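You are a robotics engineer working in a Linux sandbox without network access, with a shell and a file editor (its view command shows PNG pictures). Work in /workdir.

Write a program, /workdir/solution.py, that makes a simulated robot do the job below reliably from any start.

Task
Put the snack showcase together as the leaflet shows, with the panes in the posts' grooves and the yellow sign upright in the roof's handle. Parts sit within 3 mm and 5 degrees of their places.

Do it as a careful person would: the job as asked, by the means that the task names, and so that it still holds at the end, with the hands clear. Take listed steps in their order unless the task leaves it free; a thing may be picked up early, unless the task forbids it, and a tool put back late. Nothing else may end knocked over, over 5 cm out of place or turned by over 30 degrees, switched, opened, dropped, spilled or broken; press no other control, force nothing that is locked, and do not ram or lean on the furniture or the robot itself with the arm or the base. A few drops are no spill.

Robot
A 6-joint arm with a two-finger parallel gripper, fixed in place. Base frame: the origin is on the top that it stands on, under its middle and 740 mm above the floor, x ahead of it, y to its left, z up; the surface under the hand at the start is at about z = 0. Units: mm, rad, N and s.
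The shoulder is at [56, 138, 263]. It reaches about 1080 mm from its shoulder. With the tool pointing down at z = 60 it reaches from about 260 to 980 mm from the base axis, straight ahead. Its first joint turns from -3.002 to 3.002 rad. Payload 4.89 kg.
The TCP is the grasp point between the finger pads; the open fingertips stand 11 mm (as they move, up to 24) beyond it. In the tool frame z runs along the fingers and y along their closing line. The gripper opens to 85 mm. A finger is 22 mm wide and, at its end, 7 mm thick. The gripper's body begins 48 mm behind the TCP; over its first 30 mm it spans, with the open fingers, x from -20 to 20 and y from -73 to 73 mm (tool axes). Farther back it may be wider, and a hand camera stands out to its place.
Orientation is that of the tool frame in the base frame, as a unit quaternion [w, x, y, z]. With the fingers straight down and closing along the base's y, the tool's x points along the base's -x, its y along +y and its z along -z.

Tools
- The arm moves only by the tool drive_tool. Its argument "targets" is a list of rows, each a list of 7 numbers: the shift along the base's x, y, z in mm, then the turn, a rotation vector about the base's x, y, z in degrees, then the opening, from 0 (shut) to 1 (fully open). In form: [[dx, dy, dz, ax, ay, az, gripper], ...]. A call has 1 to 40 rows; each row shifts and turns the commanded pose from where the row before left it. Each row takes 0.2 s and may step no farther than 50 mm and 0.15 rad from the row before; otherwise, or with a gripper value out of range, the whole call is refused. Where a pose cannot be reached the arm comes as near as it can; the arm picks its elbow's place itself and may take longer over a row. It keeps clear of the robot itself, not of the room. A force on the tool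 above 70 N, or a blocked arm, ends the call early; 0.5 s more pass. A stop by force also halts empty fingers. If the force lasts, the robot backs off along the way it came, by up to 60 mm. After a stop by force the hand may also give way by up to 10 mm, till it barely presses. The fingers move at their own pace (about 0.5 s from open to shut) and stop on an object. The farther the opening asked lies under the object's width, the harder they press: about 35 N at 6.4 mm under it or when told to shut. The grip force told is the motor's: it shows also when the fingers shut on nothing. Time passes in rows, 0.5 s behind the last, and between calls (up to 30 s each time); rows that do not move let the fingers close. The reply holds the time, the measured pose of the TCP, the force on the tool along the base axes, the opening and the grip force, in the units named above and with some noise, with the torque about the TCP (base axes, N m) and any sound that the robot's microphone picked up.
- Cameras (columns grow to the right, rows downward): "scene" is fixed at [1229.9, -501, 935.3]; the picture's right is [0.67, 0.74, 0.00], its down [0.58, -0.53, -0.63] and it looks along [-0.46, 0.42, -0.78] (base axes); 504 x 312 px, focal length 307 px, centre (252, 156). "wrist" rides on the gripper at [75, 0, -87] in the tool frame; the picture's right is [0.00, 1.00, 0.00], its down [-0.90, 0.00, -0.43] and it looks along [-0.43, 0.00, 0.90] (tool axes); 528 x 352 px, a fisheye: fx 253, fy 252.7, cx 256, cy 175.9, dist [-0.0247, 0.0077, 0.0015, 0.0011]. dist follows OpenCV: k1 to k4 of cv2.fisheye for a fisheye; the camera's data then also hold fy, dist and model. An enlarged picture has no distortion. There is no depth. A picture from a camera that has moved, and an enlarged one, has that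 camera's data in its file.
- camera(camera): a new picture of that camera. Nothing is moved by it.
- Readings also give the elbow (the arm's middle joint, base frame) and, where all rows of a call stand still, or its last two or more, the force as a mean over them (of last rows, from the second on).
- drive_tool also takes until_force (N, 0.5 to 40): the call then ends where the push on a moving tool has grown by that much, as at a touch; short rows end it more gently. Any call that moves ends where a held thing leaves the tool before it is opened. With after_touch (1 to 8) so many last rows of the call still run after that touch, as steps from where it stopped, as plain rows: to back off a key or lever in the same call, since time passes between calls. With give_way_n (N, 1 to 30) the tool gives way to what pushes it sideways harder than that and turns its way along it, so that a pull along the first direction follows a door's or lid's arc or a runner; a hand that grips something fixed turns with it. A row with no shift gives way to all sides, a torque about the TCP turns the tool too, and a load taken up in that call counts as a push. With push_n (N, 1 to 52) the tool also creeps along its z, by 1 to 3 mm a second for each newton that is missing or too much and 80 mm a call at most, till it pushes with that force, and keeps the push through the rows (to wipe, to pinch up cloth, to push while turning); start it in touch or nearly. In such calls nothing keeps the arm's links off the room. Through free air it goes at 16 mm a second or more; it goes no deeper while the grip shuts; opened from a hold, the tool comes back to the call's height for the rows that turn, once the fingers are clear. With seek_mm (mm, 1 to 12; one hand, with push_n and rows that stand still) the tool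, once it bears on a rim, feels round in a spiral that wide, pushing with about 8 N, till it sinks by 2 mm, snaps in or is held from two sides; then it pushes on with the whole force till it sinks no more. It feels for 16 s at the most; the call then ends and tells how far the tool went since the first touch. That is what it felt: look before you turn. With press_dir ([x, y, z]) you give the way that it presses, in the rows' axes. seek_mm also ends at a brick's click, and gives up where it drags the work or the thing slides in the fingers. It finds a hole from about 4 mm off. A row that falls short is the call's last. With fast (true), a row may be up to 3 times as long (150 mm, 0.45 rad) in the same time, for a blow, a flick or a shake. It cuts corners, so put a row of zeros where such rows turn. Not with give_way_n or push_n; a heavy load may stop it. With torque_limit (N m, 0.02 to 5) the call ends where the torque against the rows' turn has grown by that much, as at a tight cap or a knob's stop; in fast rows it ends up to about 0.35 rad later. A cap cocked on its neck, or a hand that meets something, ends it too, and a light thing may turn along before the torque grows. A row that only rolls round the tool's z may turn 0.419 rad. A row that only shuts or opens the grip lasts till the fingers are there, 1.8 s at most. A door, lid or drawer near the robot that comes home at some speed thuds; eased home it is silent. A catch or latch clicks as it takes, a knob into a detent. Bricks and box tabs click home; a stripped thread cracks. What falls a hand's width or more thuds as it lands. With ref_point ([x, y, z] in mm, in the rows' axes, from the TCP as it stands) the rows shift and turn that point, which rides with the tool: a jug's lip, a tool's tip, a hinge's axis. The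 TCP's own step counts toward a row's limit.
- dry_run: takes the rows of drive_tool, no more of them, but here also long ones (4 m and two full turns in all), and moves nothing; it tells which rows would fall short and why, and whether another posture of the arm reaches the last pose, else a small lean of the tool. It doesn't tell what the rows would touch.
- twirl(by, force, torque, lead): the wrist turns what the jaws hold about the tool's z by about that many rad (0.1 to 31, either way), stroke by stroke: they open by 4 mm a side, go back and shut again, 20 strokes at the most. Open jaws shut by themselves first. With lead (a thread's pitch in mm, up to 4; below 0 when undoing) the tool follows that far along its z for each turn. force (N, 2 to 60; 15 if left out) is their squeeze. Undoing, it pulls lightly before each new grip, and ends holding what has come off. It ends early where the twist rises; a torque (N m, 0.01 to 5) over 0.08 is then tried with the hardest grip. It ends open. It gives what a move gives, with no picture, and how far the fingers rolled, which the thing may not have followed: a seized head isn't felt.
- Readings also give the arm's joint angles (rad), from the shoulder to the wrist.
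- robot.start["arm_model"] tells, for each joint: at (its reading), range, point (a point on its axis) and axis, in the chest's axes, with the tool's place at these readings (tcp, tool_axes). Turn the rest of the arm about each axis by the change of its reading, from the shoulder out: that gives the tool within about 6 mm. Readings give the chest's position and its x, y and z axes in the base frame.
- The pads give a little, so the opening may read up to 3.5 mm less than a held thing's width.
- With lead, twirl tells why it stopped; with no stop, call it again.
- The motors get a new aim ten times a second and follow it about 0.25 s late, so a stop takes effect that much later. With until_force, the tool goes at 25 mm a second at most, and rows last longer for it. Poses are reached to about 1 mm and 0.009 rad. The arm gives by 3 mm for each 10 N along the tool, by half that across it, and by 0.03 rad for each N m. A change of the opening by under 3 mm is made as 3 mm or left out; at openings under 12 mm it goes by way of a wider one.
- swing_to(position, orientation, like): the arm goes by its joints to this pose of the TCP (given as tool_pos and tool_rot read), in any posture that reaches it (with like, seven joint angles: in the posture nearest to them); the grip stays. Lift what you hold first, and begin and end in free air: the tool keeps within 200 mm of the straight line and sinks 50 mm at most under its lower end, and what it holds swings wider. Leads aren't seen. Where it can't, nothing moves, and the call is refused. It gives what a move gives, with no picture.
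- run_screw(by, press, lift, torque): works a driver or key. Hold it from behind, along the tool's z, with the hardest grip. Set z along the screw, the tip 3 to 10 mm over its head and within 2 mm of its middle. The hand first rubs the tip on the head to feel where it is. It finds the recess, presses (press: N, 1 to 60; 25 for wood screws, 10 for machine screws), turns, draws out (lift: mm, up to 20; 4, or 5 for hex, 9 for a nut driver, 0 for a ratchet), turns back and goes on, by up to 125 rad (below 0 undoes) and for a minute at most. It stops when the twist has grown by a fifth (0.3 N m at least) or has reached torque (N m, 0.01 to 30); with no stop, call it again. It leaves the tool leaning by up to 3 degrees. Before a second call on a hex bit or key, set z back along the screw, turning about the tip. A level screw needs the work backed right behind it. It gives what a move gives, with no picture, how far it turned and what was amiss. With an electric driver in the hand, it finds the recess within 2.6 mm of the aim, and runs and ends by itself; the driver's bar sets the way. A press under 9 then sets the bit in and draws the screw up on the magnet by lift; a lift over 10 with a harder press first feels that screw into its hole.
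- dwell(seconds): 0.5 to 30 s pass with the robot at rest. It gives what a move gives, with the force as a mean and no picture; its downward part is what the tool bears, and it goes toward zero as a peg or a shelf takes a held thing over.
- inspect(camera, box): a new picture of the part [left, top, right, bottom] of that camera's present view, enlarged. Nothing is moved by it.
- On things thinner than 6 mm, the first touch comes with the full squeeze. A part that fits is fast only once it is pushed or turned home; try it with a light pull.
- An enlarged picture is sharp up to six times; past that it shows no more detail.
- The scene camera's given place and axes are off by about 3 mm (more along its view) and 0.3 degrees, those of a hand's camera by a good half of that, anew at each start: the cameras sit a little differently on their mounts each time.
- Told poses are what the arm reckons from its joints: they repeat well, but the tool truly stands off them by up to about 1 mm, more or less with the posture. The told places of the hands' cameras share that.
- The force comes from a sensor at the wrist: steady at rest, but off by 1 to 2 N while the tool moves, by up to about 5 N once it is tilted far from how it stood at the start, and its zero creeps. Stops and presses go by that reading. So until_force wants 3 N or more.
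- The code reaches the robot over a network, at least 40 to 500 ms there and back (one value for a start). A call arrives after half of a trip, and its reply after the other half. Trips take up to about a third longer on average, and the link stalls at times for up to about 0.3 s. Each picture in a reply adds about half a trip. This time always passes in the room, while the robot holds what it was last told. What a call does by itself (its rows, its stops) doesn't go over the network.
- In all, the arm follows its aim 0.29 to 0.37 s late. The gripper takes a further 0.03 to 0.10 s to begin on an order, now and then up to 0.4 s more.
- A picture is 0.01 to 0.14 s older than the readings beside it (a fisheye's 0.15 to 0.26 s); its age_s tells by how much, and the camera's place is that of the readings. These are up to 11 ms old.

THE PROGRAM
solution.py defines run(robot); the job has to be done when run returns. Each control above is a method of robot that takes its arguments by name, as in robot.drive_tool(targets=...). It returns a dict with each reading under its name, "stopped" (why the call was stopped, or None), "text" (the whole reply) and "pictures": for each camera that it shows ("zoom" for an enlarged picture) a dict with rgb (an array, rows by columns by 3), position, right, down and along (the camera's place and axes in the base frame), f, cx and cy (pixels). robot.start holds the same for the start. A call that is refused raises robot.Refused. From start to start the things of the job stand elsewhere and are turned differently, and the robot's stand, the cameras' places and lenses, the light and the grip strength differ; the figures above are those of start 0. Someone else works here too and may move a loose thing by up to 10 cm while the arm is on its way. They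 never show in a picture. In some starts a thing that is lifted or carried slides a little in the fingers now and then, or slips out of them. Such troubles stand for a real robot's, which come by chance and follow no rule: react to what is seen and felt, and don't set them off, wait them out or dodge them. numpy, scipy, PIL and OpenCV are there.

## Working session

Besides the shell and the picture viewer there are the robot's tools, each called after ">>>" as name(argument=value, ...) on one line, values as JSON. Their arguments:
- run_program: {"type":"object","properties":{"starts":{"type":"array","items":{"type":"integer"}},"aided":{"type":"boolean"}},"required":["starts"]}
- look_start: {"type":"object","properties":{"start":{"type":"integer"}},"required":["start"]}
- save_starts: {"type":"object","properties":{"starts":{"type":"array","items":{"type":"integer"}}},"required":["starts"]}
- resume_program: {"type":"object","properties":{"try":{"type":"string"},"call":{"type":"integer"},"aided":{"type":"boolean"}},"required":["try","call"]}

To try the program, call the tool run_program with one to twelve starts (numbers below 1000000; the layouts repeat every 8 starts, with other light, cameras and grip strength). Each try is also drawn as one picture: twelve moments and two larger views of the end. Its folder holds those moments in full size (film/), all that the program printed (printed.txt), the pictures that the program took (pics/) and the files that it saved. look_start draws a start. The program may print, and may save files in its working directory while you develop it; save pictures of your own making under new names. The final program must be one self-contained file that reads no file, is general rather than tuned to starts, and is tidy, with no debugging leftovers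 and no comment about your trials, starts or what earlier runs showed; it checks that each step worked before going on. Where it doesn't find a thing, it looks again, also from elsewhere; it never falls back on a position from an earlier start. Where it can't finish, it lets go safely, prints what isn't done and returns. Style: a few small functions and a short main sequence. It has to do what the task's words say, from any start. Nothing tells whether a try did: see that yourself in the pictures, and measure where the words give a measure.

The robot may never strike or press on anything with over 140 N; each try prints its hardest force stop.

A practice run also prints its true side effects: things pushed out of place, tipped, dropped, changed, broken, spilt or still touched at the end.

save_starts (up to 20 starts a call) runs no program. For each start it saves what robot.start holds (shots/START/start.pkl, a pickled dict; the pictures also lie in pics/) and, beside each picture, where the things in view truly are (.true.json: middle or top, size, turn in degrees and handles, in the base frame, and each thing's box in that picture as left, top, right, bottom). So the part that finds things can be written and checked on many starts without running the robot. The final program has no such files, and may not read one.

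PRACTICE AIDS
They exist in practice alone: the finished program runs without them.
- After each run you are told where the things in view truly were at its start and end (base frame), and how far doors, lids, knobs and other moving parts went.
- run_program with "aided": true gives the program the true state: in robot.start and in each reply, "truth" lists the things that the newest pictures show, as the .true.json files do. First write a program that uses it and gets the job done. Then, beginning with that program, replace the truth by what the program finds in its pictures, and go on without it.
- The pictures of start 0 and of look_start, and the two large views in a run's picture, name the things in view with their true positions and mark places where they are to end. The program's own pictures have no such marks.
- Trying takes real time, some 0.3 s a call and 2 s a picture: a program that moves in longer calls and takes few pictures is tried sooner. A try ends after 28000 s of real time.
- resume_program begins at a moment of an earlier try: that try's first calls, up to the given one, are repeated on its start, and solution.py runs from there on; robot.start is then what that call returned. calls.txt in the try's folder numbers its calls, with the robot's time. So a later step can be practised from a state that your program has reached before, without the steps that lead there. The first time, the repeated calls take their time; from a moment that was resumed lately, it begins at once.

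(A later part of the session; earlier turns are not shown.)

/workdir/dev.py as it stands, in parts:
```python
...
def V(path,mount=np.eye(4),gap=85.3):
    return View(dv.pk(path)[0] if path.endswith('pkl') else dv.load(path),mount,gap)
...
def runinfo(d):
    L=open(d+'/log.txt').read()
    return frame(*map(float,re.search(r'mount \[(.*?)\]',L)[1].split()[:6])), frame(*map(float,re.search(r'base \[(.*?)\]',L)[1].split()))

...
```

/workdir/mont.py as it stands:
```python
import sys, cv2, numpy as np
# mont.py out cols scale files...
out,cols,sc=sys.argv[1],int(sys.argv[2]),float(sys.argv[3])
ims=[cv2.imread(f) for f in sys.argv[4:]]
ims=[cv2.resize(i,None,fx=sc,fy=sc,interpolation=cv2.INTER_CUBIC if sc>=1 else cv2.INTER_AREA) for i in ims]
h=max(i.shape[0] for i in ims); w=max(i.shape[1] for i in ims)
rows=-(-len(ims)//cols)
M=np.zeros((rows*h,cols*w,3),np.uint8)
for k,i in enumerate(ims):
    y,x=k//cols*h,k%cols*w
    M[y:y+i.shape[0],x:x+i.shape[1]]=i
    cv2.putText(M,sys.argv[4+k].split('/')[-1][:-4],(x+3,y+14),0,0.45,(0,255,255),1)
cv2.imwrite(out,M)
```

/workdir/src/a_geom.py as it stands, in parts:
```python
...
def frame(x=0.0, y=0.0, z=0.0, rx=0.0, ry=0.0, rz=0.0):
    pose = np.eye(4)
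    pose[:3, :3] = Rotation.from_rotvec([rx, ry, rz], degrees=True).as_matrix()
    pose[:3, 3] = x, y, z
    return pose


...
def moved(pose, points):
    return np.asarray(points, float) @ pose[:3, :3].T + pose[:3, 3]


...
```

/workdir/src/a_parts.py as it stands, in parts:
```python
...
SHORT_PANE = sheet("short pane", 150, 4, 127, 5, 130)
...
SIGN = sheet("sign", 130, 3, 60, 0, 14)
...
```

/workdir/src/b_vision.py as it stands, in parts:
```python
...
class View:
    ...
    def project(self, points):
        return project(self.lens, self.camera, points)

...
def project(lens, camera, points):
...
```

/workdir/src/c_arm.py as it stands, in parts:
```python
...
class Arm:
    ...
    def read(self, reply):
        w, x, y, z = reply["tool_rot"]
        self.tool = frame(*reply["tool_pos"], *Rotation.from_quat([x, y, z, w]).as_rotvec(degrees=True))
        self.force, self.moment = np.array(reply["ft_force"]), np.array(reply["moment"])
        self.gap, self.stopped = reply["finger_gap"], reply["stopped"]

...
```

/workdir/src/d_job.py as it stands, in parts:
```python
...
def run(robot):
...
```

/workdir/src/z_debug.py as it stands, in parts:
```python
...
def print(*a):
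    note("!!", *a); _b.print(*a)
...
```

```bash
cd /workdir; cat dev.py; cat lg.py; cat sub.py; ls runs/018_start33 | head -30
```

```text
import sys; sys.path.insert(0,'.')
for _f in ('a_geom','a_parts','b_vision','c_arm','d_job'): exec(open(f'src/{_f}.py').read())
import devtools as dv, json, time
np.set_printoptions(precision=2,suppress=True,linewidth=200)
def truth(s):
    T={}
    for k in range(s%8,16,8):
      for c in ('scene','wrist'):
        for t in json.load(open(f'shots/{k}/pics/000_{c}.true.json'))['things']:
            if t['centre'] not in [u['centre'] for u in T.get(t['name'],[])]: T.setdefault(t['name'],[]).append(t)
    return T
def V(path,mount=np.eye(4),gap=85.3):
    return View(dv.pk(path)[0] if path.endswith('pkl') else dv.load(path),mount,gap)
def overlay(v,edges,pose,sc=2,im=None,col=(255,0,255),boxes=()):
    if im is None: im=cv2.resize(v.lens['rgb'],None,fx=sc,fy=sc,interpolation=cv2.INTER_CUBIC)
    P=moved(pose,dots(edges,3)[0]); P=P[v.shows(P,boxes)]
    for u in v.project(P): cv2.circle(im,tuple(int(round(c*16)) for c in ((u+.5)*sc-.5)),16,col,-1,cv2.LINE_AA,4)
    return im
import glob,re
def runinfo(d):
    L=open(d+'/log.txt').read()
    return frame(*map(float,re.search(r'mount \[(.*?)\]',L)[1].split()[:6])), frame(*map(float,re.search(r'base \[(.*?)\]',L)[1].split()))

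def note(*a): pass
def pic_at(d,pos,zoom=True):
    """the picture(s) of run d taken nearest to this camera position"""
    fs=sorted(glob.glob(f'{d}/pics/*_{"zoom" if zoom else "wrist"}.json')); return [f[:-5]+'.png' for f in fs if np.linalg.norm(np.array(json.load(open(f))['position'])-pos)<1]
def pic_of_fit(d,n):
    """the picture under fitNNN.jpg, by likeness"""
    ref=cv2.imread(f'{d}/fit{n:03d}.jpg'); best=None
    for f in glob.glob(f'{d}/pics/*_zoom.png'):
        im=cv2.imread(f)
        if abs(im.shape[0]*1.5-ref.shape[0])>1 or abs(im.shape[1]*1.5-ref.shape[1])>1: continue
        e=np.abs(cv2.resize(ref,im.shape[1::-1],interpolation=cv2.INTER_AREA).astype(int)-im).mean()
        if best is None or e<best[0]: best=(e,f)
    return best[1]
import sys,re
d,a,b=sys.argv[1],int(sys.argv[2]),int(sys.argv[3]); w=int(sys.argv[4]) if len(sys.argv)>4 else 140
for l in open(f'runs/{d}/log.txt'):
    m=re.match(r'\[(\d+):',l)
    if m and a<=int(m[1])<=b: print(re.sub(r'\s+',' ',l)[:w])
def sub(path, old, new):
    path='/workdir/src/'+path
    s=open(path).read(); assert s.count(old)==1,(path,old,s.count(old)); open(path,'w').write(s.replace(old,new))
def between(path, a, b, new):
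    path='/workdir/src/'+path
    s=open(path).read(); i=s.index(a); j=s.index(b,i) if b else len(s); open(path,'w').write(s[:i]+new+s[j:])
calls.txt
film
film.png
fit001.jpg
fit002.jpg
fit003.jpg
fit004.jpg
fit005.jpg
fit006.jpg
fit007.jpg
fit008.jpg
fit009.jpg
fit010.jpg
fit011.jpg
fit012.jpg
fit013.jpg
fit014.jpg
fit015.jpg
fit016.jpg
fit017.jpg
fit018.jpg
fit019.jpg
fit020.jpg
fit021.jpg
fit022.jpg
fit023.jpg
fit024.jpg
fit025.jpg
fit026.jpg
fit027.jpg
```

View /workdir/start0/pics/000_scene.png

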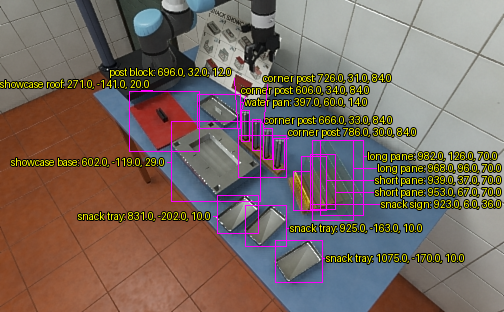

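```bash
cd /workdir && for d in runs/01[2-8]_start*; do grep -H -E "!!" $d/log.txt 2>/dev/null | sed -e 's/runs\///' -e 's/\/log.txt//' | awk '{k=$1; $1=""; print k, $0}' | cut -c1-110 | uniq -f1 -c | head -6; done 2>/dev/null | head -120
```

```text
      1 016_start16:[24:51]  !! water pan: it is no longer where it was
      1 016_start16:[98:191]  !! tray: the arm fell short
      4 016_start16:[192:370]  !! post: no post is to be seen
      1 016_start16:[317:562]  !! post: it does not go home
      5 016_start16:[381:684]  !! short pane: it does not go home
      1 016_start19:[179:295]  !! post: no post is to be seen
      1 016_start19:[394:625]  !! roof: the arm fell short
      5 017_start20:[100:211]  !! tray: the arm fell short
      1 017_start21:[187:325]  !! post: it does not go home
      1 017_start21:[274:463]  !! short pane: it slipped out of the fingers
      5 017_start22:[102:206]  !! tray: the arm fell short
      1 017_start23:[57:112]  !! tray: it slipped out of the fingers
      1 017_start26:[58:121]  !! tray: it slipped out of the fingers
      1 017_start27:[79:139]  !! tray: it is no longer where it was
      2 017_start27:[294:494]  !! short pane: the fingers met something
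      1 017_start27:[330:540]  !! short pane: the fingers shut on nothing
      1 017_start27:[349:564]  !! short pane: the fingers met something
      1 017_start27:[365:585]  !! short pane: the fingers shut on nothing
      1 017_start28:[31:56]  !! water pan: it slipped out of the fingers
      1 017_start29:[64:120]  !! tray: it slipped out of the fingers
      1 017_start30:[80:137]  !! tray: it slipped out of the fingers
      1 017_start31:[30:56]  !! water pan: it slipped out of the fingers
      1 018_start32:[348:597]  !! roof: it does not go home
      1 018_start32:[389:670]  !! sign: it does not go home
      8 018_start33:[291:462]  !! long pane: it does not go home
      1 018_start34:[56:104]  !! tray: it slipped out of the fingers
      8 018_start34:[293:512]  !! short pane: it does not go home
      8 018_start35:[286:504]  !! long pane: it does not go home
      1 018_start36:[24:48]  !! water pan: it is no longer where it was
      1 018_start36:[40:72]  !! water pan: the fingers met something
      1 018_start37:[115:196]  !! tray: it slipped out of the fingers
      7 018_start37:[138:223]  !! tray: the fingers met something
      8 018_start38:[360:620]  !! sign: the fingers met something
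      1 018_start39:[29:58]  !! water pan: the fingers met something
      3 018_start40:[336:680]  !! roof: it does not go home
      1 018_start40:[398:824]  !! sign: it does not go home
      1 018_start43:[156:260]  !! post: it slipped out of the fingers
      1 018_start43:[182:291]  !! post: the arm did not get there (stopped in row 15: the force on the tool passed its
      6 018_start43:[186:294]  !! post: the arm did not get there (stopped in row 4: the force on the tool passed its 
```

```bash
cd /workdir && for d in runs/01[78]_start*; do echo "== $d"; grep -E "hold |lower |seek |placed " $d/log.txt | sed -e 's/  */ /g' | awk '/hold/{ if ($NF<0.8 || 1) print }' | grep hold | python3 -c "
import sys,re
for l in sys.stdin:
    n=[float(x) for x in re.findall(r'-?\d+\.\d*',l.split('hold')[1])]
    if abs(n[0])>1.5 or abs(n[2])>1.5 or abs(n[4])>1 or n[-1]<0.8: print('  ',l.strip()[:110])
" | head -5; done
```

```text
== runs/017_start20
   [34:74] hold water pan [-0.41 0.01 0.75 0.11 -0. 0.23] 0.98 [ 0.4 -0.9 -1.2] [ 0.11 0. -0.03]
   [61:127] hold tray [-0.81 0.08 0.28 0.24 0.16 -0.02] 0.95 [-0.9 -0.2 -0.9] [-0.03 -0.13 0.01]
   [83:172] hold tray [-0.3 0.04 2.42 -0.45 5.1 -0.04] 0.71 [-0.7 0.1 0.1] [-0.08 -0.04 0.03]
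== runs/017_start21
   [33:61] hold water pan [-0.14 -0.03 0.61 0.14 -0.02 0.08] 1.0 [ 0.4 0.2 -1.1] [0. 0.05 0. ]
   [56:100] hold tray [-0.68 0.13 0.21 0.22 0.11 -0.11] 0.88 [-0.2 -0.1 -0.3] [-0.05 -0.03 0.01]
   [89:154] hold tray [-1.2 -0.04 -0.37 0.26 0.29 -0.23] 0.92 [-0.5 -0.4 -0.8] [-0.01 -0.07 0.01]
   [130:238] hold tray [-1.41 -0.02 1.04 0.23 0.21 -0.23] 0.8 [-0.7 -0.2 -0.4] [-0.08 -0.08 0.03]
   [156:278] hold post [-0.16 0.05 -1.33 0.11 -0.43 0.03] 1.0 [-0.6 -0.7 -0.2] [ 0.09 -0.08 0.01]
== runs/017_start22
   [32:67] hold water pan [ 0.73 -0.03 0.84 0.3 -0.06 -0.03] 0.96 [ 0.7 -0.8 -1.8] [ 0.13 0.09 -0.07]
   [53:108] hold tray [ 0.46 -0.13 -0.64 0.49 0.36 -0.18] 0.93 [ 0.3 -0.2 -0.5] [-0.03 0.03 0. ]
   [84:166] hold tray [-1.12 0.03 0.89 0.08 -0.07 -0.5 ] 0.78 [-0.9 1.2 0.1] [-0.23 -0.09 -0.04]
== runs/017_start23
   [31:65] hold water pan [-1.61 -0.05 0.84 0.19 0.36 -0.24] 1.0 [ 1.1 0.8 -0.8] [-0.13 0.08 0.05]
== runs/017_start24
   [31:60] hold water pan [-1.06 -0.06 0.25 0.16 0.04 0.01] 1.0 [ 0. 0.1 -0.9] [-0.04 -0.03 0.05]
   [58:105] hold tray [ 0.51 -0.17 -0.46 0.61 -0.08 0.06] 0.97 [ 0.1 0. -1.9] [-0.05 -0.02 0.03]
   [84:149] hold tray [-0.11 -0.17 0.25 0.03 0.15 -0.16] 0.96 [ 0.2 0. -1.9] [-0.06 0.03 0. ]
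   [120:226] hold tray [ 0.57 -0.27 0.47 -0.12 4.73 0.07] 0.7 [ 0.7 1.3 -1.6] [-0.22 0.06 -0.13]
   [143:262] hold post [-0.14 -0. -1.11 -0.02 -0.36 0.03] 1.0 [ 0.5 0.5 -1.2] [-0.07 0.08 -0.02]
== runs/017_start25
   [36:61] hold water pan [-1.05 -0.02 -0. 0.12 0.01 0.17] 1.0 [ 0.1 -1.3 -0.6] [ 0.18 -0.05 -0.08]
   [64:104] hold tray [-1.51 0.08 -0.13 -0.01 0.14 -0.05] 0.99 [ 0. -0.2 -1. ] [-0.01 0. 0.01]
   [93:149] hold tray [-1.52 0.04 -0.29 -0.02 0.27 -0.1 ] 0.99 [ 0. -0.4 -1. ] [0. 0.01 0.01]
   [134:231] hold tray [ 0.53 -0.23 -0.62 0.15 4.17 0.05] 0.68 [ 0.8 0.1 -1.4] [-0.05 0.08 0.03]
   [166:276] hold post [-0.57 -0.03 -1.59 -0.13 -0.21 -0.04] 0.99 [ 0.3 -0.6 -0.8] [0.09 0.04 0.01]
== runs/017_start26
   [36:77] hold water pan [-0.29 -0.07 0.62 0.07 0.01 0.13] 1.0 [ 0.5 0. -1.8] [-0.02 0.1 -0.01]
== runs/017_start27
   [36:67] hold water pan [ 0.8 -0.13 1.55 0.13 -0.07 -0.09] 0.96 [ 0.6 -0.4 -1.3] [ 0.05 0.05 -0.02]
   [62:110] hold tray [ 0.76 0.08 8. 0.69 -1. -0.43] 0.92 [ 0.9 -0.4 -0.5] [-0.01 0.14 0. ]
   [102:174] hold tray [-0.18 -0.01 0.55 0.01 0.04 -0.26] 0.98 [ 0.5 -0.8 -0.7] [0.06 0.08 0.01]
   [141:255] hold tray [ 0.99 -0.22 -1.18 0.41 3.61 -0.15] 0.77 [ 0.8 -0.6 -0.3] [0.03 0.15 0.06]
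   [170:299] hold post [-0.11 0.01 -0.99 0.1 -0.39 -0.06] 0.96 [ 0.2 -0.1 -0.1] [0.02 0.03 0.03]
== runs/017_start28
== runs/017_start29
   [31:63] hold water pan [ 0.03 -0.08 0.8 0.08 -0.11 0.04] 1.0 [ 0.4 -0.5 -1.4] [ 0.08 0. -0.03]
   [57:107] hold tray [-0.34 -0.15 7.4 0.79 0.21 -0.22] 0.91 [-0.2 -0.2 -0.5] [-0.01 -0.02 0. ]
== runs/017_start30
   [31:57] hold water pan [ 0.9 -0.03 1.3 0.22 -0.06 -0.01] 0.96 [-0.2 0.3 -2. ] [-0.04 -0.02 0.03]
   [57:99] hold tray [-0.73 -0.01 5.31 0.62 0.24 -0.21] 0.93 [ 0.2 -0.7 -0.9] [ 0.07 0.01 -0.01]
== runs/017_start31
== runs/018_start32
== runs/018_start33
== runs/018_start34
   [244:420] hold post [ 1.28 0.02 0.42 0.01 -1.1 -0.01] 0.9
== runs/018_start35
   [210:362] hold post [ 1.59 0.01 0.38 -0.01 -0.87 0.11] 0.88
== runs/018_start36
== runs/018_start37
== runs/018_start38
   [341:589] hold roof [ 0.94 0.18 0.05 0.5 -1.12 -0.04] 0.57
   [341:589] hold roof [-1.35 -0.03 5.81 -0.18 0.75 0.01] 0.94
== runs/018_start39
== runs/018_start40
   [365:748] hold roof [ 0.5 0.07 -0.31 0.68 -1.29 0.13] 0.94
== runs/018_start41
   [83:165] hold tray [ 0.56 0.03 0.03 0.48 1.5 -0.16] 0.74
   [83:165] hold tray [-1.34 0.06 3.44 0.64 0.64 -0.34] 0.96
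== runs/018_start43
   [32:56] hold water pan [ 2.23 0.05 0.45 0.18 -0.73 0.01] 0.89
   [155:257] hold post [-0.27 0.1 0.1 -0.2 0.48 0.19] 0.62
   [155:257] hold post [-1.37 0.06 23.01 -0.31 1.2 0.09] 0.71
   [155:257] hold post [-4.09 -0.04 19.53 -0.38 3.05 -0.03] 0.7
```

```bash
cd /workdir && python3 lg.py 018_start34 262 312 170; grep -h "sheet " runs/018_start34/log.txt | head -3; sed -n '286,296p' runs/018_start34/calls.txt | cut -c1-150; ls runs/018_start34/pics | grep png | sed -n '75,100p' | tr '\n' ' '
```

```text
[263:452] grab short pane 4.1 [ 0.7 -0.2 0.1] 
[266:460] base [ 0.59 -1.02 0.7 0. -0. -0.07] 0.98 
[267:460] sheet short pane [ 472.35 -149.74 335.1 -126.21 107.31 21.85] [ -0.52 0. -4.55 -0. -160.03 -0. ] 
[271:474] lower short pane True [ 0.26 0.26 -0.15 -0.08 0.12 0.11] [ 0.2 -0.8 0.2] [0.04 0.02 0.02] 
[276:481] fit49 n=8 [ 471.96 -151.04 178.23] 98.99 d [-0. 0.51 -0.77 -0.05 -0.04 -0.28] sup 0.62 
[276:481] placed short pane [-0. 0.51 -0.77 -0.05 -0.04 -0.28] 0.62 
[278:487] fit50 n=14 [964.06 -24.79 25.39] -8.48 d [-0.05 -0.02 -0.61 0.23 0.08 -0.06] sup 0.78 
[280:489] fit51 n=8 [963.78 -21.09 132.41] -8.35 d [-0.83 3.62 -0.59 -1.67 0.05 0.12] sup 0.88 
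[283:494] fit52 n=10 [963.94 -20.87 132.89] -8.43 d [ 0.13 0.25 -0.06 -0.11 -0.27 0.04] sup 0.76 
[287:501] grab short pane 4.1 [ 0.4 -1.4 0.2] 
[290:508] base [ 1.04 -0.75 -0.21 -0. -0. -0.07] 0.97 
[291:508] sheet short pane [ 729.22 -109.52 333.83 -126.02 107.13 22.26] [ -1.28 0. -4.91 -0. -160.16 -0. ] 
[293:512] lower short pane True [ 0.47 0.03 134.25 -0.12 0.24 0.01] [ 0.5 -1.1 -0.9] [0.18 0.07 0.03] 
[293:512] !! short pane: it does not go home 
[293:512] at [ 728.9 -108.2 308.2] gap 4.1 F [ 0.5 -1.1 -0.9] stopped in row 4: the force on the tool changed by 
[298:516] base [ 0.85 -0.67 -0.29 -0. -0. -0.04] 0.95 
[299:516] sheet short pane [ 729.21 -109.04 333.47 -126.31 107.37 21.87] [ -1.28 0. -4.91 -0. -160.16 -0. ] 
[306:528] lower short pane True [ -0.17 0.03 132.45 -0.15 -0.08 0.01] [ 0.2 -0.7 -0.2] [0.09 0.03 0.01] 
[306:528] !! short pane: it does not go home 
[306:528] at [ 729. -108.8 306.4] gap 4.1 F [ 0.2 -0.7 -0.2] stopped in row 4: the force on the tool changed by 
[311:532] base [ 0.94 -0.92 -0.31 -0. -0. 0.02] 0.95 
[312:532] sheet short pane [ 728.83 -109.34 333.81 -126.18 107.25 22.03] [ -1.28 0. -4.91 -0. -160.16 -0. ] 
[267:460] sheet short pane [ 472.35 -149.74  335.1  -126.21  107.31   21.85] [  -0.52    0.     -4.55   -0.   -160.03   -0.  ]
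[291:508] sheet short pane [ 729.22 -109.52  333.83 -126.02  107.13   22.26] [  -1.28    0.     -4.91   -0.   -160.16   -0.  ]
[299:516] sheet short pane [ 729.21 -109.04  333.47 -126.31  107.37   21.87] [  -1.28    0.     -4.91   -0.   -160.16   -0.  ]
286 499.6 s drive_tool
287 501.0 s drive_tool
288 502.5 s drive_tool
289 508.3 s drive_tool
290 508.6 s camera
291 509.1 s inspect
292 510.9 s drive_tool
293 512.5 s drive_tool
294 512.8 s camera
295 513.2 s camera
296 514.8 s drive_tool
291_zoom.png 294_zoom.png 296_zoom.png 299_zoom.png 305_wrist.png 306_zoom.png 316_zoom.png 318_zoom.png 321_zoom.png 324_zoom.png 331_wrist.png 332_zoom.png 335_wrist.png 336_scene.png 339_wrist.png 340_zoom.png 348_wrist.png 349_scene.png 352_wrist.png 353_zoom.png 358_wrist.png 359_scene.png 362_wrist.png 363_zoom.png 370_wrist.png 371_scene.png 
```

```bash
cd /workdir && cat >> dev.py <<'EOF'
def pic_of_call(d,n):
    """the picture that call n of run d took"""
    calls=[int(l.split()[0]) for l in open(f'{d}/calls.txt') if l.split()[-1] in ('camera','inspect')]
    fs=[f for f in sorted(glob.glob(f'{d}/pics/*.png')) if not f.split('/')[-1].startswith('000')]
    return fs[calls.index(n)]
EOF
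python3 - <<'EOF'
exec(open('dev.py').read())
d='runs/018_start34'
print(len([l for l in open(d+'/calls.txt') if l.split()[-1] in('camera','inspect')]), len(glob.glob(d+'/pics/*.png')))
fs=[pic_of_call(d,n) for n in (266,290,267,291,294,295)]
print(fs)
import subprocess; subprocess.run(['python3','mont.py','tmp/m.png','2','1.3']+fs)
EOF
```

```text
114 116
['runs/018_start34/pics/305_wrist.png', 'runs/018_start34/pics/331_wrist.png', 'runs/018_start34/pics/306_zoom.png', 'runs/018_start34/pics/332_zoom.png', 'runs/018_start34/pics/335_wrist.png', 'runs/018_start34/pics/336_scene.png']
```

View /workdir/tmp/m.png

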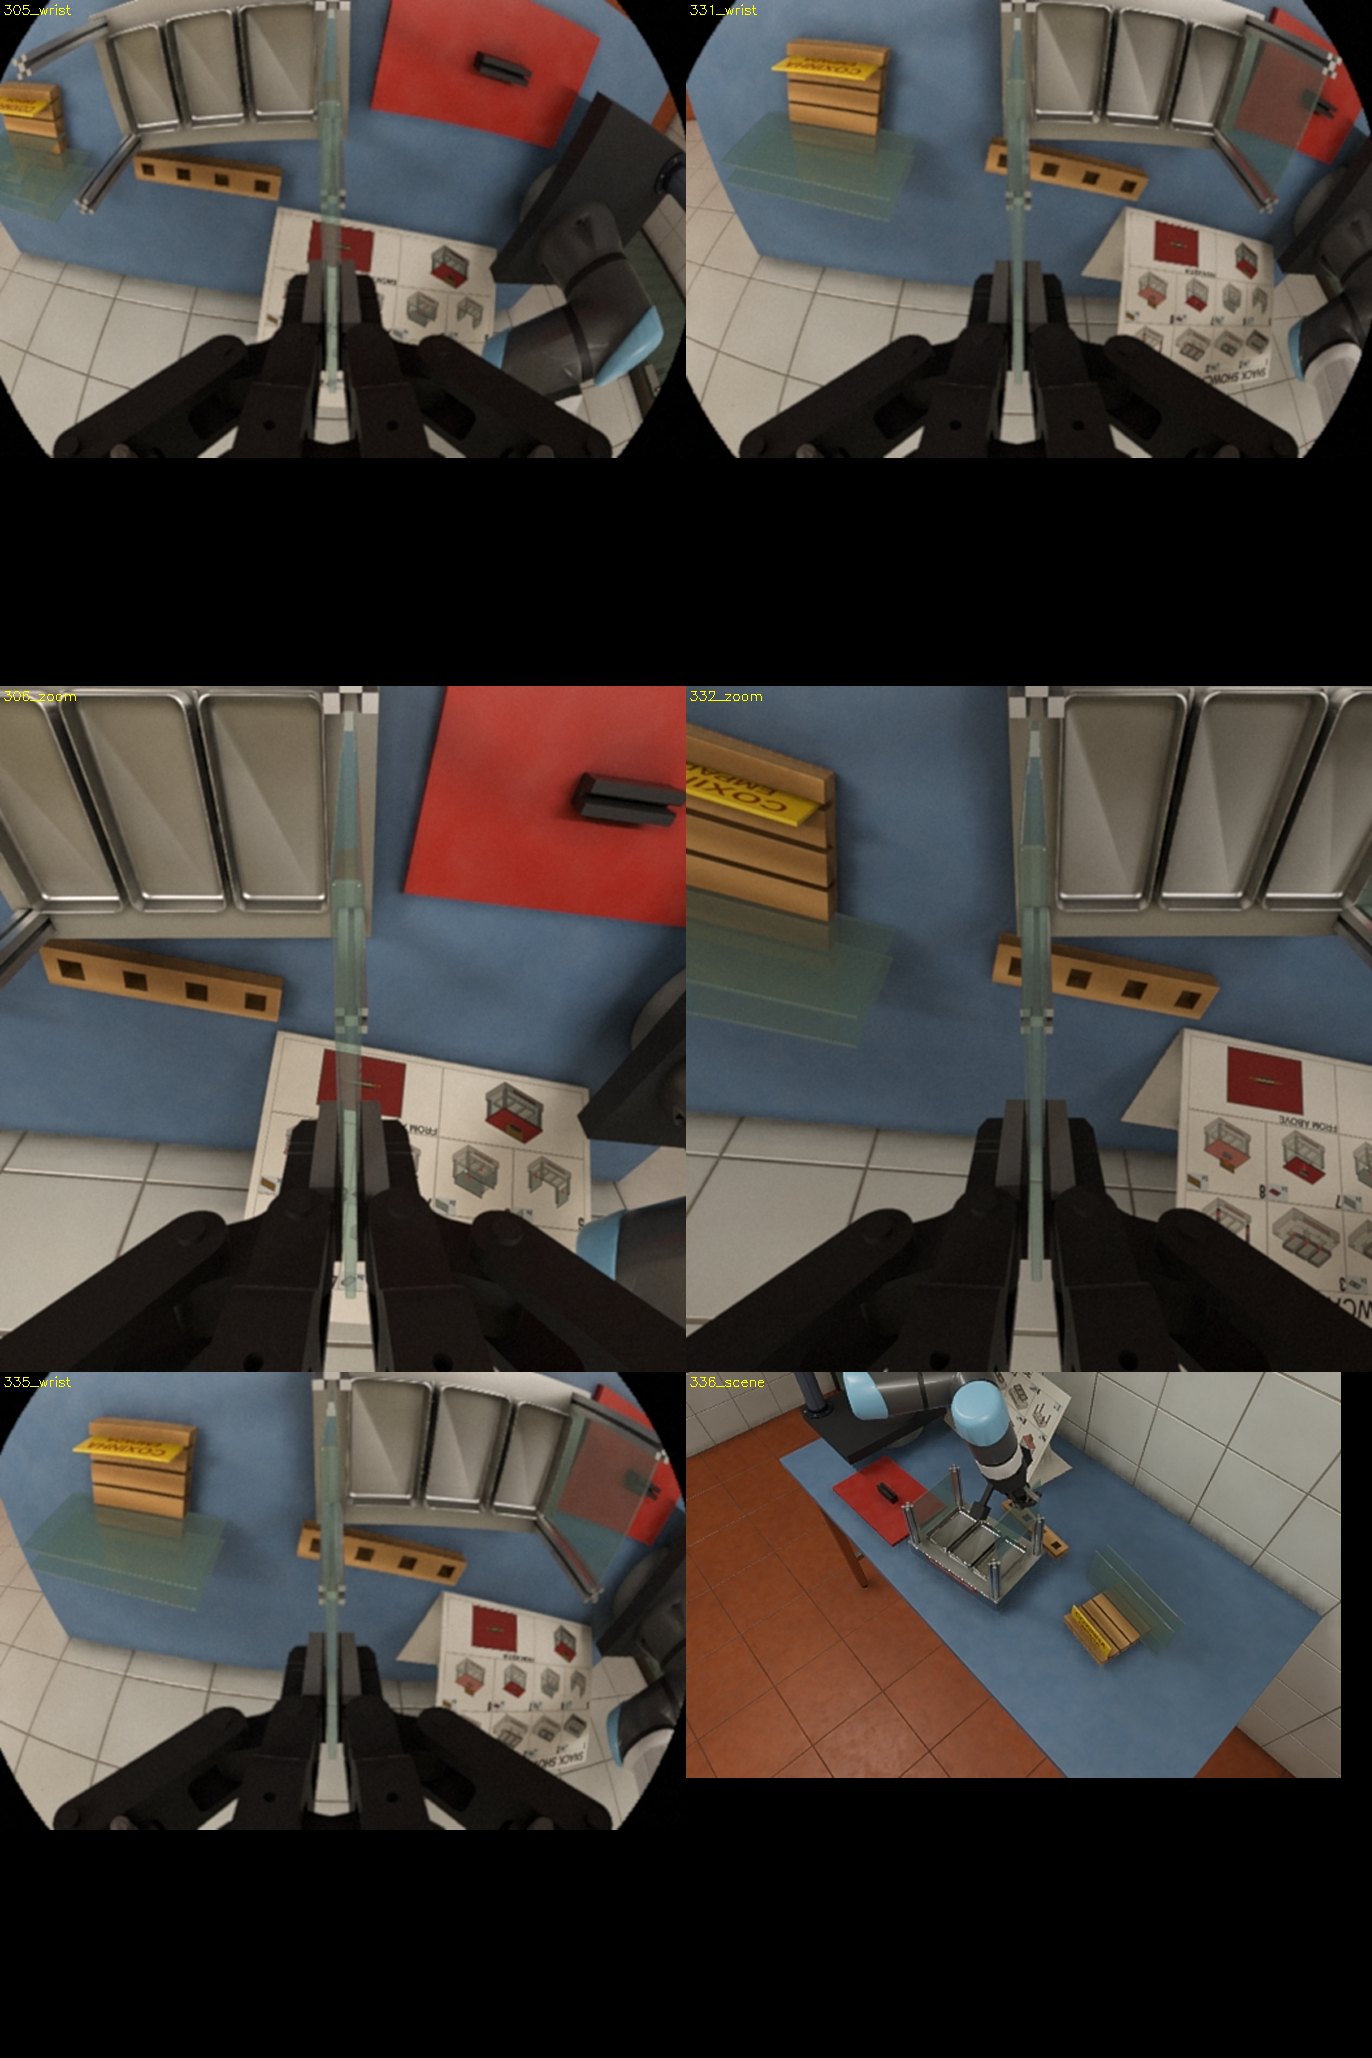

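```bash
cd /workdir && cat > tmp/sl.py <<'EOF'
exec(open('dev.py').read())
d='runs/018_start34'
mount,base=runinfo(d)
ims=[]
for n,hold in ((267,frame(-0.52,0,-4.55,ry=-160.03)),(291,frame(-1.28,0,-4.91,ry=-160.16))):
    v=V(pic_of_call(d,n),mount,4.1)
    C=np.array([(-75,0,0),(75,0,0),(-75,0,-127),(75,0,-127)])
    print(v.image.shape, v.lens['f'])
    print(v.project(moved(v.tool@hold,C)))
    for name,s in (('toolz',frame(z=5)@hold),('down',hold@frame(z=-5)),('along',hold@frame(x=5)),('rot',hold@frame(ry=2))):
        print(name,(v.project(moved(v.tool@s,C))-v.project(moved(v.tool@hold,C)))[:,1])
    u=int(v.project(moved(v.tool@hold,C))[0,0])
    im=v.lens['rgb'][:,u-30:u+30,::-1]
    im=cv2.resize(im,None,fx=3,fy=3,interpolation=cv2.INTER_CUBIC)
    for p in v.project(moved(v.tool@hold,C)): cv2.line(im,(0,int((p[1]+.5)*3)),(40,int((p[1]+.5)*3)),(255,0,255),1)
    ims.append(im)
h=min(i.shape[0] for i in ims)
cv2.imwrite('tmp/m.png',np.vstack([cv2.rotate(i[:h],cv2.ROTATE_90_COUNTERCLOCKWISE) for i in ims]))
EOF
python3 tmp/sl.py
```

```text
(528, 528, 3) 334.0
[[265.6  149.03]
 [269.39 469.38]
 [267.96  17.75]
 [269.34 278.93]]
toolz [-1.9  -9.66  3.46 -2.76]
down [-13.67 -11.53  -1.78  -4.7 ]
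along [31.92  3.25 15.09  4.82]
rot [  8.3   -6.13 -13.08  -6.85]
(528, 528, 3) 332.7
[[265.64 153.74]
 [269.4  469.77]
 [267.98  20.56]
 [269.34 279.45]]
toolz [-2.34 -9.7   3.35 -2.78]
down [-13.87 -11.54  -1.8   -4.69]
along [31.39  3.22 14.93  4.79]
rot [  8.41  -6.13 -12.91  -6.81]
```

View /workdir/tmp/m.png

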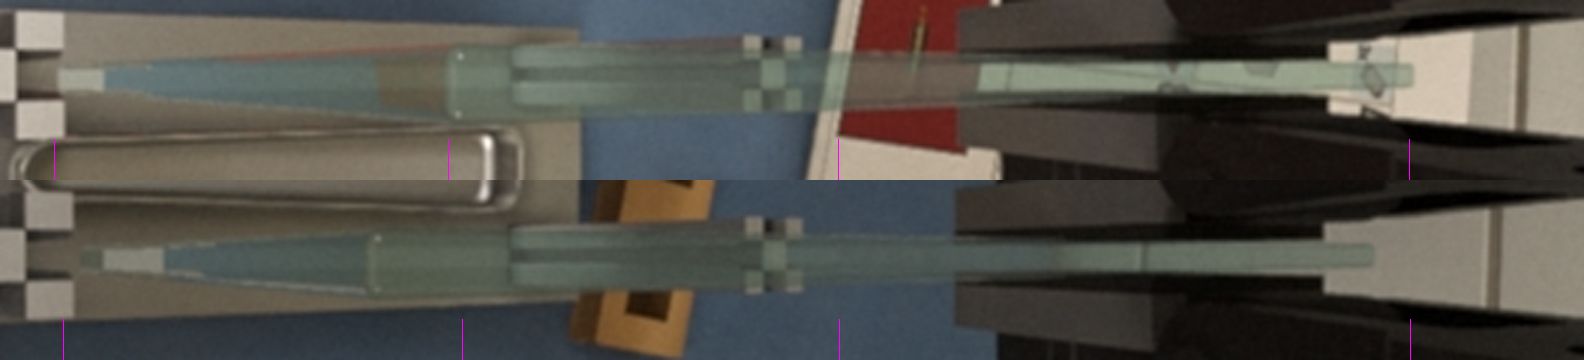

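```bash
cd /workdir && grep -h "sheet " runs/018_start41/log.txt | cut -c1-140; cat > tmp/sl2.py <<'EOF'
exec(open('dev.py').read())
import subprocess
d='runs/018_start41'
ns=[int(re.match(r'\[(\d+)',l)[1]) for l in open(d+'/log.txt') if 'sheet ' in l]
fs=[pic_of_call(d,n) for n in ns[2:]]
subprocess.run(['python3','mont.py','tmp/m.png','3','1']+fs)
EOF
python3 tmp/sl2.py
```

```text
[241:466] sheet short pane [ 469.08 -118.43  332.96 -118.22  115.09   21.18] [  -1.13    0.     -5.6    -0.   -159.89   -0.  ]
[265:518] sheet short pane [ 729.87 -111.98  333.72 -118.09  114.47   20.57] [  -2.04    0.     -4.95   -0.   -160.01   -0.  ]
[292:573] sheet long pane [598.26 -35.32 333.78  -2.08 159.7    0.79] [  -1.33    0.     -5.39   -0.   -160.14   -0.  ]
[321:631] sheet long pane [ 601.13 -195.07  334.62   -2.35  159.85    0.16] [  -2.04    0.     -4.81   -0.   -160.04   -0.  ]
[371:732] sheet sign [ 599.49 -114.66  301.58   -2.01  159.99    0.27] [   0.18    0.     -0.45   -0.   -159.75   -0.  ]
```

View /workdir/tmp/m.png

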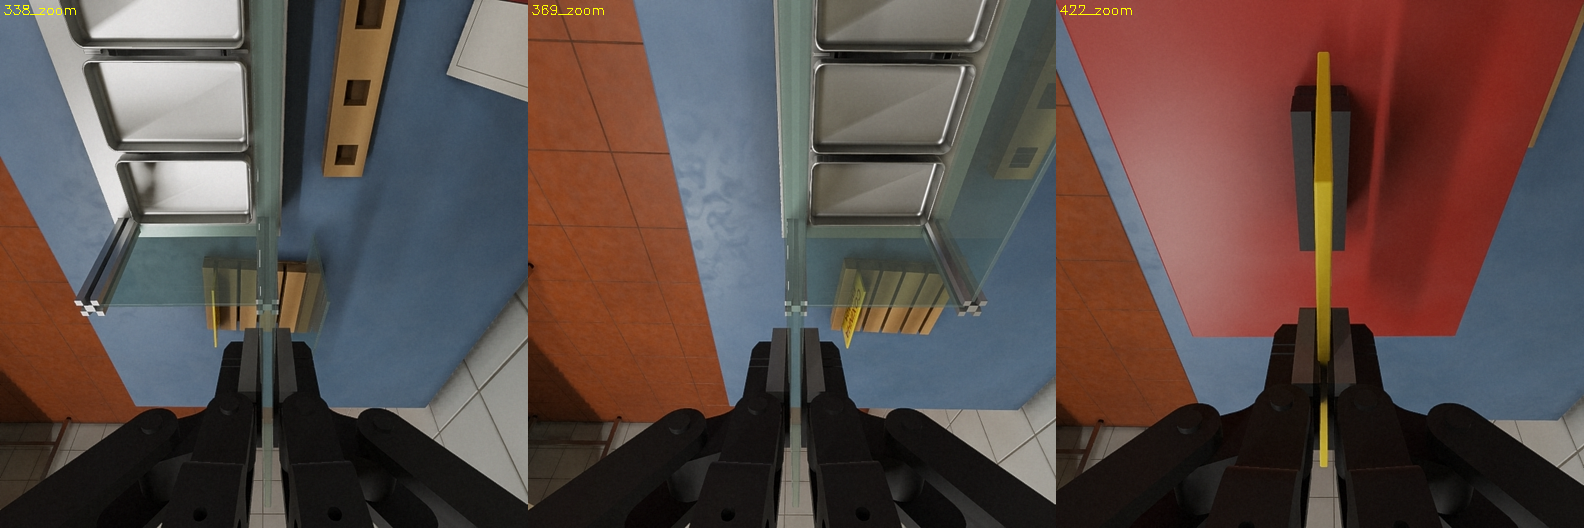

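```bash
cd /workdir && cat > tmp/sl3.py <<'EOF'
exec(open('dev.py').read())
items=[]
for d in sorted(glob.glob('runs/018_start*')):
    if not glob.glob(d+'/log.txt'): continue
    L=open(d+'/log.txt').read()
    if 'mount' not in L: continue
    mount,base=runinfo(d)
    for m in re.finditer(r'\[(\d+):\d+\] sheet (short pane|sign) \[(.*?)\] \[(.*?)\]\n(.*)',L):
        hold=frame(*map(float,m[4].split()))
        part=SIGN if m[2]=='sign' else SHORT_PANE
        v=V(pic_of_call(d,int(m[1])),mount,4.1)
        items.append((d[-2:],m[1],part,v,hold,m[5]))
import pickle; pickle.dump([(a,b,c.name,v.lens,v.camera,v.tool,h,n) for a,b,c,v,h,n in items],open('tmp/sheets.pkl','wb'))
rows=[]
for s,n,part,v,hold,nxt in items:
    Lh,T,H=part.size
    pose=v.tool@hold
    C=np.array([(-Lh/2,0,-H),(-Lh/2,0,0),(Lh/2,0,0)])
    P=v.project(moved(pose,C))
    u=int(P[1,0])
    im=cv2.rotate(v.lens['rgb'][:,u-20:u+20,::-1],cv2.ROTATE_90_COUNTERCLOCKWISE).copy()
    im=cv2.resize(im,None,fx=2,fy=1.3,interpolation=cv2.INTER_CUBIC)
    for p in P: cv2.line(im,(int((p[1]+.5)*2),42),(int((p[1]+.5)*2),52),(255,0,255),1)
    im=np.pad(im,((0,2),(0,1100-im.shape[1]),(0,0)))
    cv2.putText(im,f'{s}/{n}',(1030,30),0,0.5,(255,255,255),1)
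    if part is SHORT_PANE and not (s=='34' and int(n)>300): rows.append(im)
cv2.imwrite('tmp/m.png',np.vstack(rows)); print(len(items),len(rows))
EOF
python3 tmp/sl3.py
```

```text
26 15
```

View /workdir/tmp/m.png

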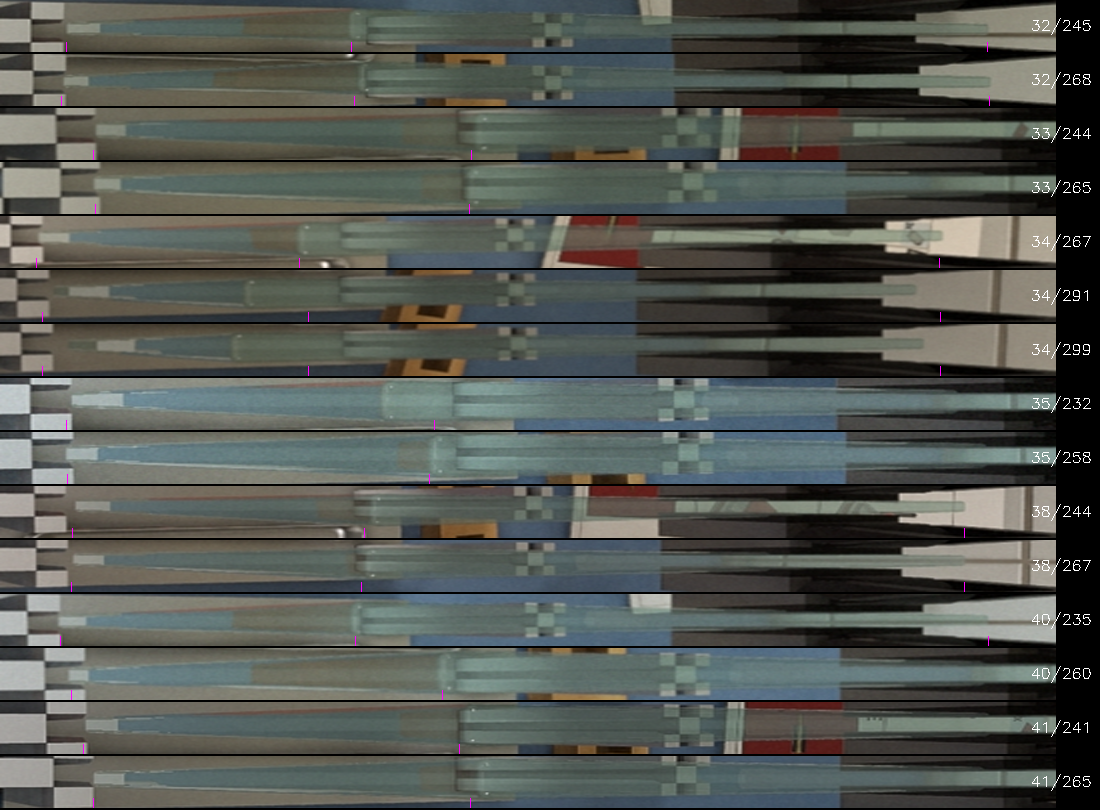

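```bash
cd /workdir; python3 lg.py 018_start33 274 286 130; python3 lg.py 018_start38 350 375 130;  python3 lg.py 018_start37 106 140 130
```

```text
[274:438] fit52 n=14 [892.93 -40.53 26.31] -3.19 d [-0.08 0.14 0.31 0.15 0.22 -0.05] sup 0.89 
[276:440] fit53 n=8 [908.05 -3.91 132. ] -3.14 d [13.07 4.41 -1. -1.13 -0. 0.05] sup 0.63 
[279:444] fit54 n=10 [903.88 -4.4 132.9 ] -3.14 d [-4.14 -0.72 -0.05 0.26 0. 0.04] sup 0.70 
[282:449] grab long pane 4.0 [ 0.1 -0.9 0. ] 
[285:455] base [-0.43 0.29 0.84 -0. -0. -0.14] 1.0 
[286:455] sheet long pane [597.99 -35.85 333.84 -2.19 159.89 0.28] [ -1.3 0. -4.43 -0. -159.55 -0. ] 
[350:602] fit64 n=8 [ 604.14 -163.99 185.16] 4.22 d [ 0.02 -0.04 -1.84 -0.01 0.16 0.03] sup 0.87 
[350:602] placed roof [ 0.02 -0.04 0.16 -0.01 0.16 0.03] 0.87 
[352:606] fit65 n=14 [873.83 -7.17 25.37] -24.23 d [ 0.2 1.05 -0.63 0. 0.14 0.13] sup 0.94 
[354:609] fit66 n=8 [846.38 -67.45 65.78] -24.33 d [-0.29 -0.23 -0.22 0.25 0.04 -0.1 ] sup 0.90 
[357:614] fit67 n=10 [846.34 -67.49 66.08] -24.44 d [-0.02 -0.06 0.08 -0.07 0.15 -0.21] sup 0.75 
[360:620] reply: t: 619.8 | tool_pos: [855.5, -65.1, 92.4] | tool_rot: [0.18, 0.206, 0.961, -0.036] | ft_force: [-0.6, -1.4, -1.8]
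[360:620] !! sign: the fingers met something 
[360:620] at [855.5 -65.1 92.4] gap 16.4 F [-0.6 -1.4 -1.8] stopped in row 7: the arm was blocked (forearm on 
[367:628] fit68 n=14 [873.35 -7.01 25.59] -24.29 d [-0.5 -0.05 -0.41 -0.03 -0.15 -0.06] sup 0.93 
[369:630] fit69 n=8 [846.63 -67.43 65.77] -24.33 d [ 0.51 -0.06 -0.23 0.27 0.05 -0.04] sup 0.92 
[372:635] fit70 n=10 [846.39 -67.52 66.2 ] -24.4 d [-0.18 -0.18 0.2 0.09 0.14 -0.11] sup 0.76 
[106:181] fit20 n=8 [ 978.65 -178.76 20.55] 2.77 d [ 0.73 2.22 0.55 -0.05 0.33 0.76] sup 0.99 
[109:185] fit21 n=9 [ 978.67 -178.3 20.49] 2.58 d [ 0.04 0.45 0.49 -0.28 0. -0.18] sup 0.96 
[113:192] grab tray 2.9 [ 0.2 -0.5 2. ] 
[115:196] reply: t: 196.5 | tool_pos: [706.5, -211.5, 230.4] | tool_rot: [0.179, -0.033, 0.983, 0.009] | ft_force: [0.8, -0.8, 1.5
[115:196] !! tray: it slipped out of the fingers 
[115:196] at [ 706.5 -211.5 230.4] gap 0.0 F [ 0.8 -0.8 1.5] stopped in row 16: the held thing left the tool; t 
[121:201] dropview tray [ 651.06 -148.51 377.62] [ 702.09 -147.24 216.78] 
[123:203] dropview tray [ 580.77 -258.91 377.93] [ 702.09 -147.24 216.78] 
[125:206] dropview tray [580.27 -38.52 377.62] [ 702.09 -147.24 216.78] 
[133:216] fit22 n=8 [ 880.04 -281.64 19.3 ] 5.83 d [ 0.23 -7.71 -0.7 -0.05 0.2 -0.17] sup 0.78 
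[136:220] fit23 n=9 [ 879.2 -283.3 20.69] 5.52 d [-1. -1.56 0.69 -0.18 -0.12 -0.31] sup 0.58 
[138:223] !! tray: the fingers met something 
[138:223] at [ 886.7 -345.5 44.3] gap 19.5 F [0.3 0.3 2.4] stopped in row 6: the force on the tool changed by 
```

```bash
cd /workdir && grep -h -o "the arm was blocked[^|]*" runs/018_start38/log.txt | sort | uniq -c | cut -c1-250; python3 - <<'EOF'
exec(open('dev.py').read())
import subprocess
d='runs/018_start37'
fs=['runs/018_start33/fit053.jpg','runs/018_start33/fit054.jpg',pic_of_call('runs/018_start38',362),pic_of_call(d,121),d+'/fit022.jpg',d+'/fit020.jpg']
subprocess.run(['python3','mont.py','tmp/m.png','3','0.8']+fs)
EOF
```

```text
      6 the arm was blocked (forearm on 
      1 the arm was blocked (forearm on somet
      1 the arm was blocked (forearm on something outside); 
      2 the arm was blocked (forearm on something outside); t
      2 the arm was blocked (forearm on something outside); th
```

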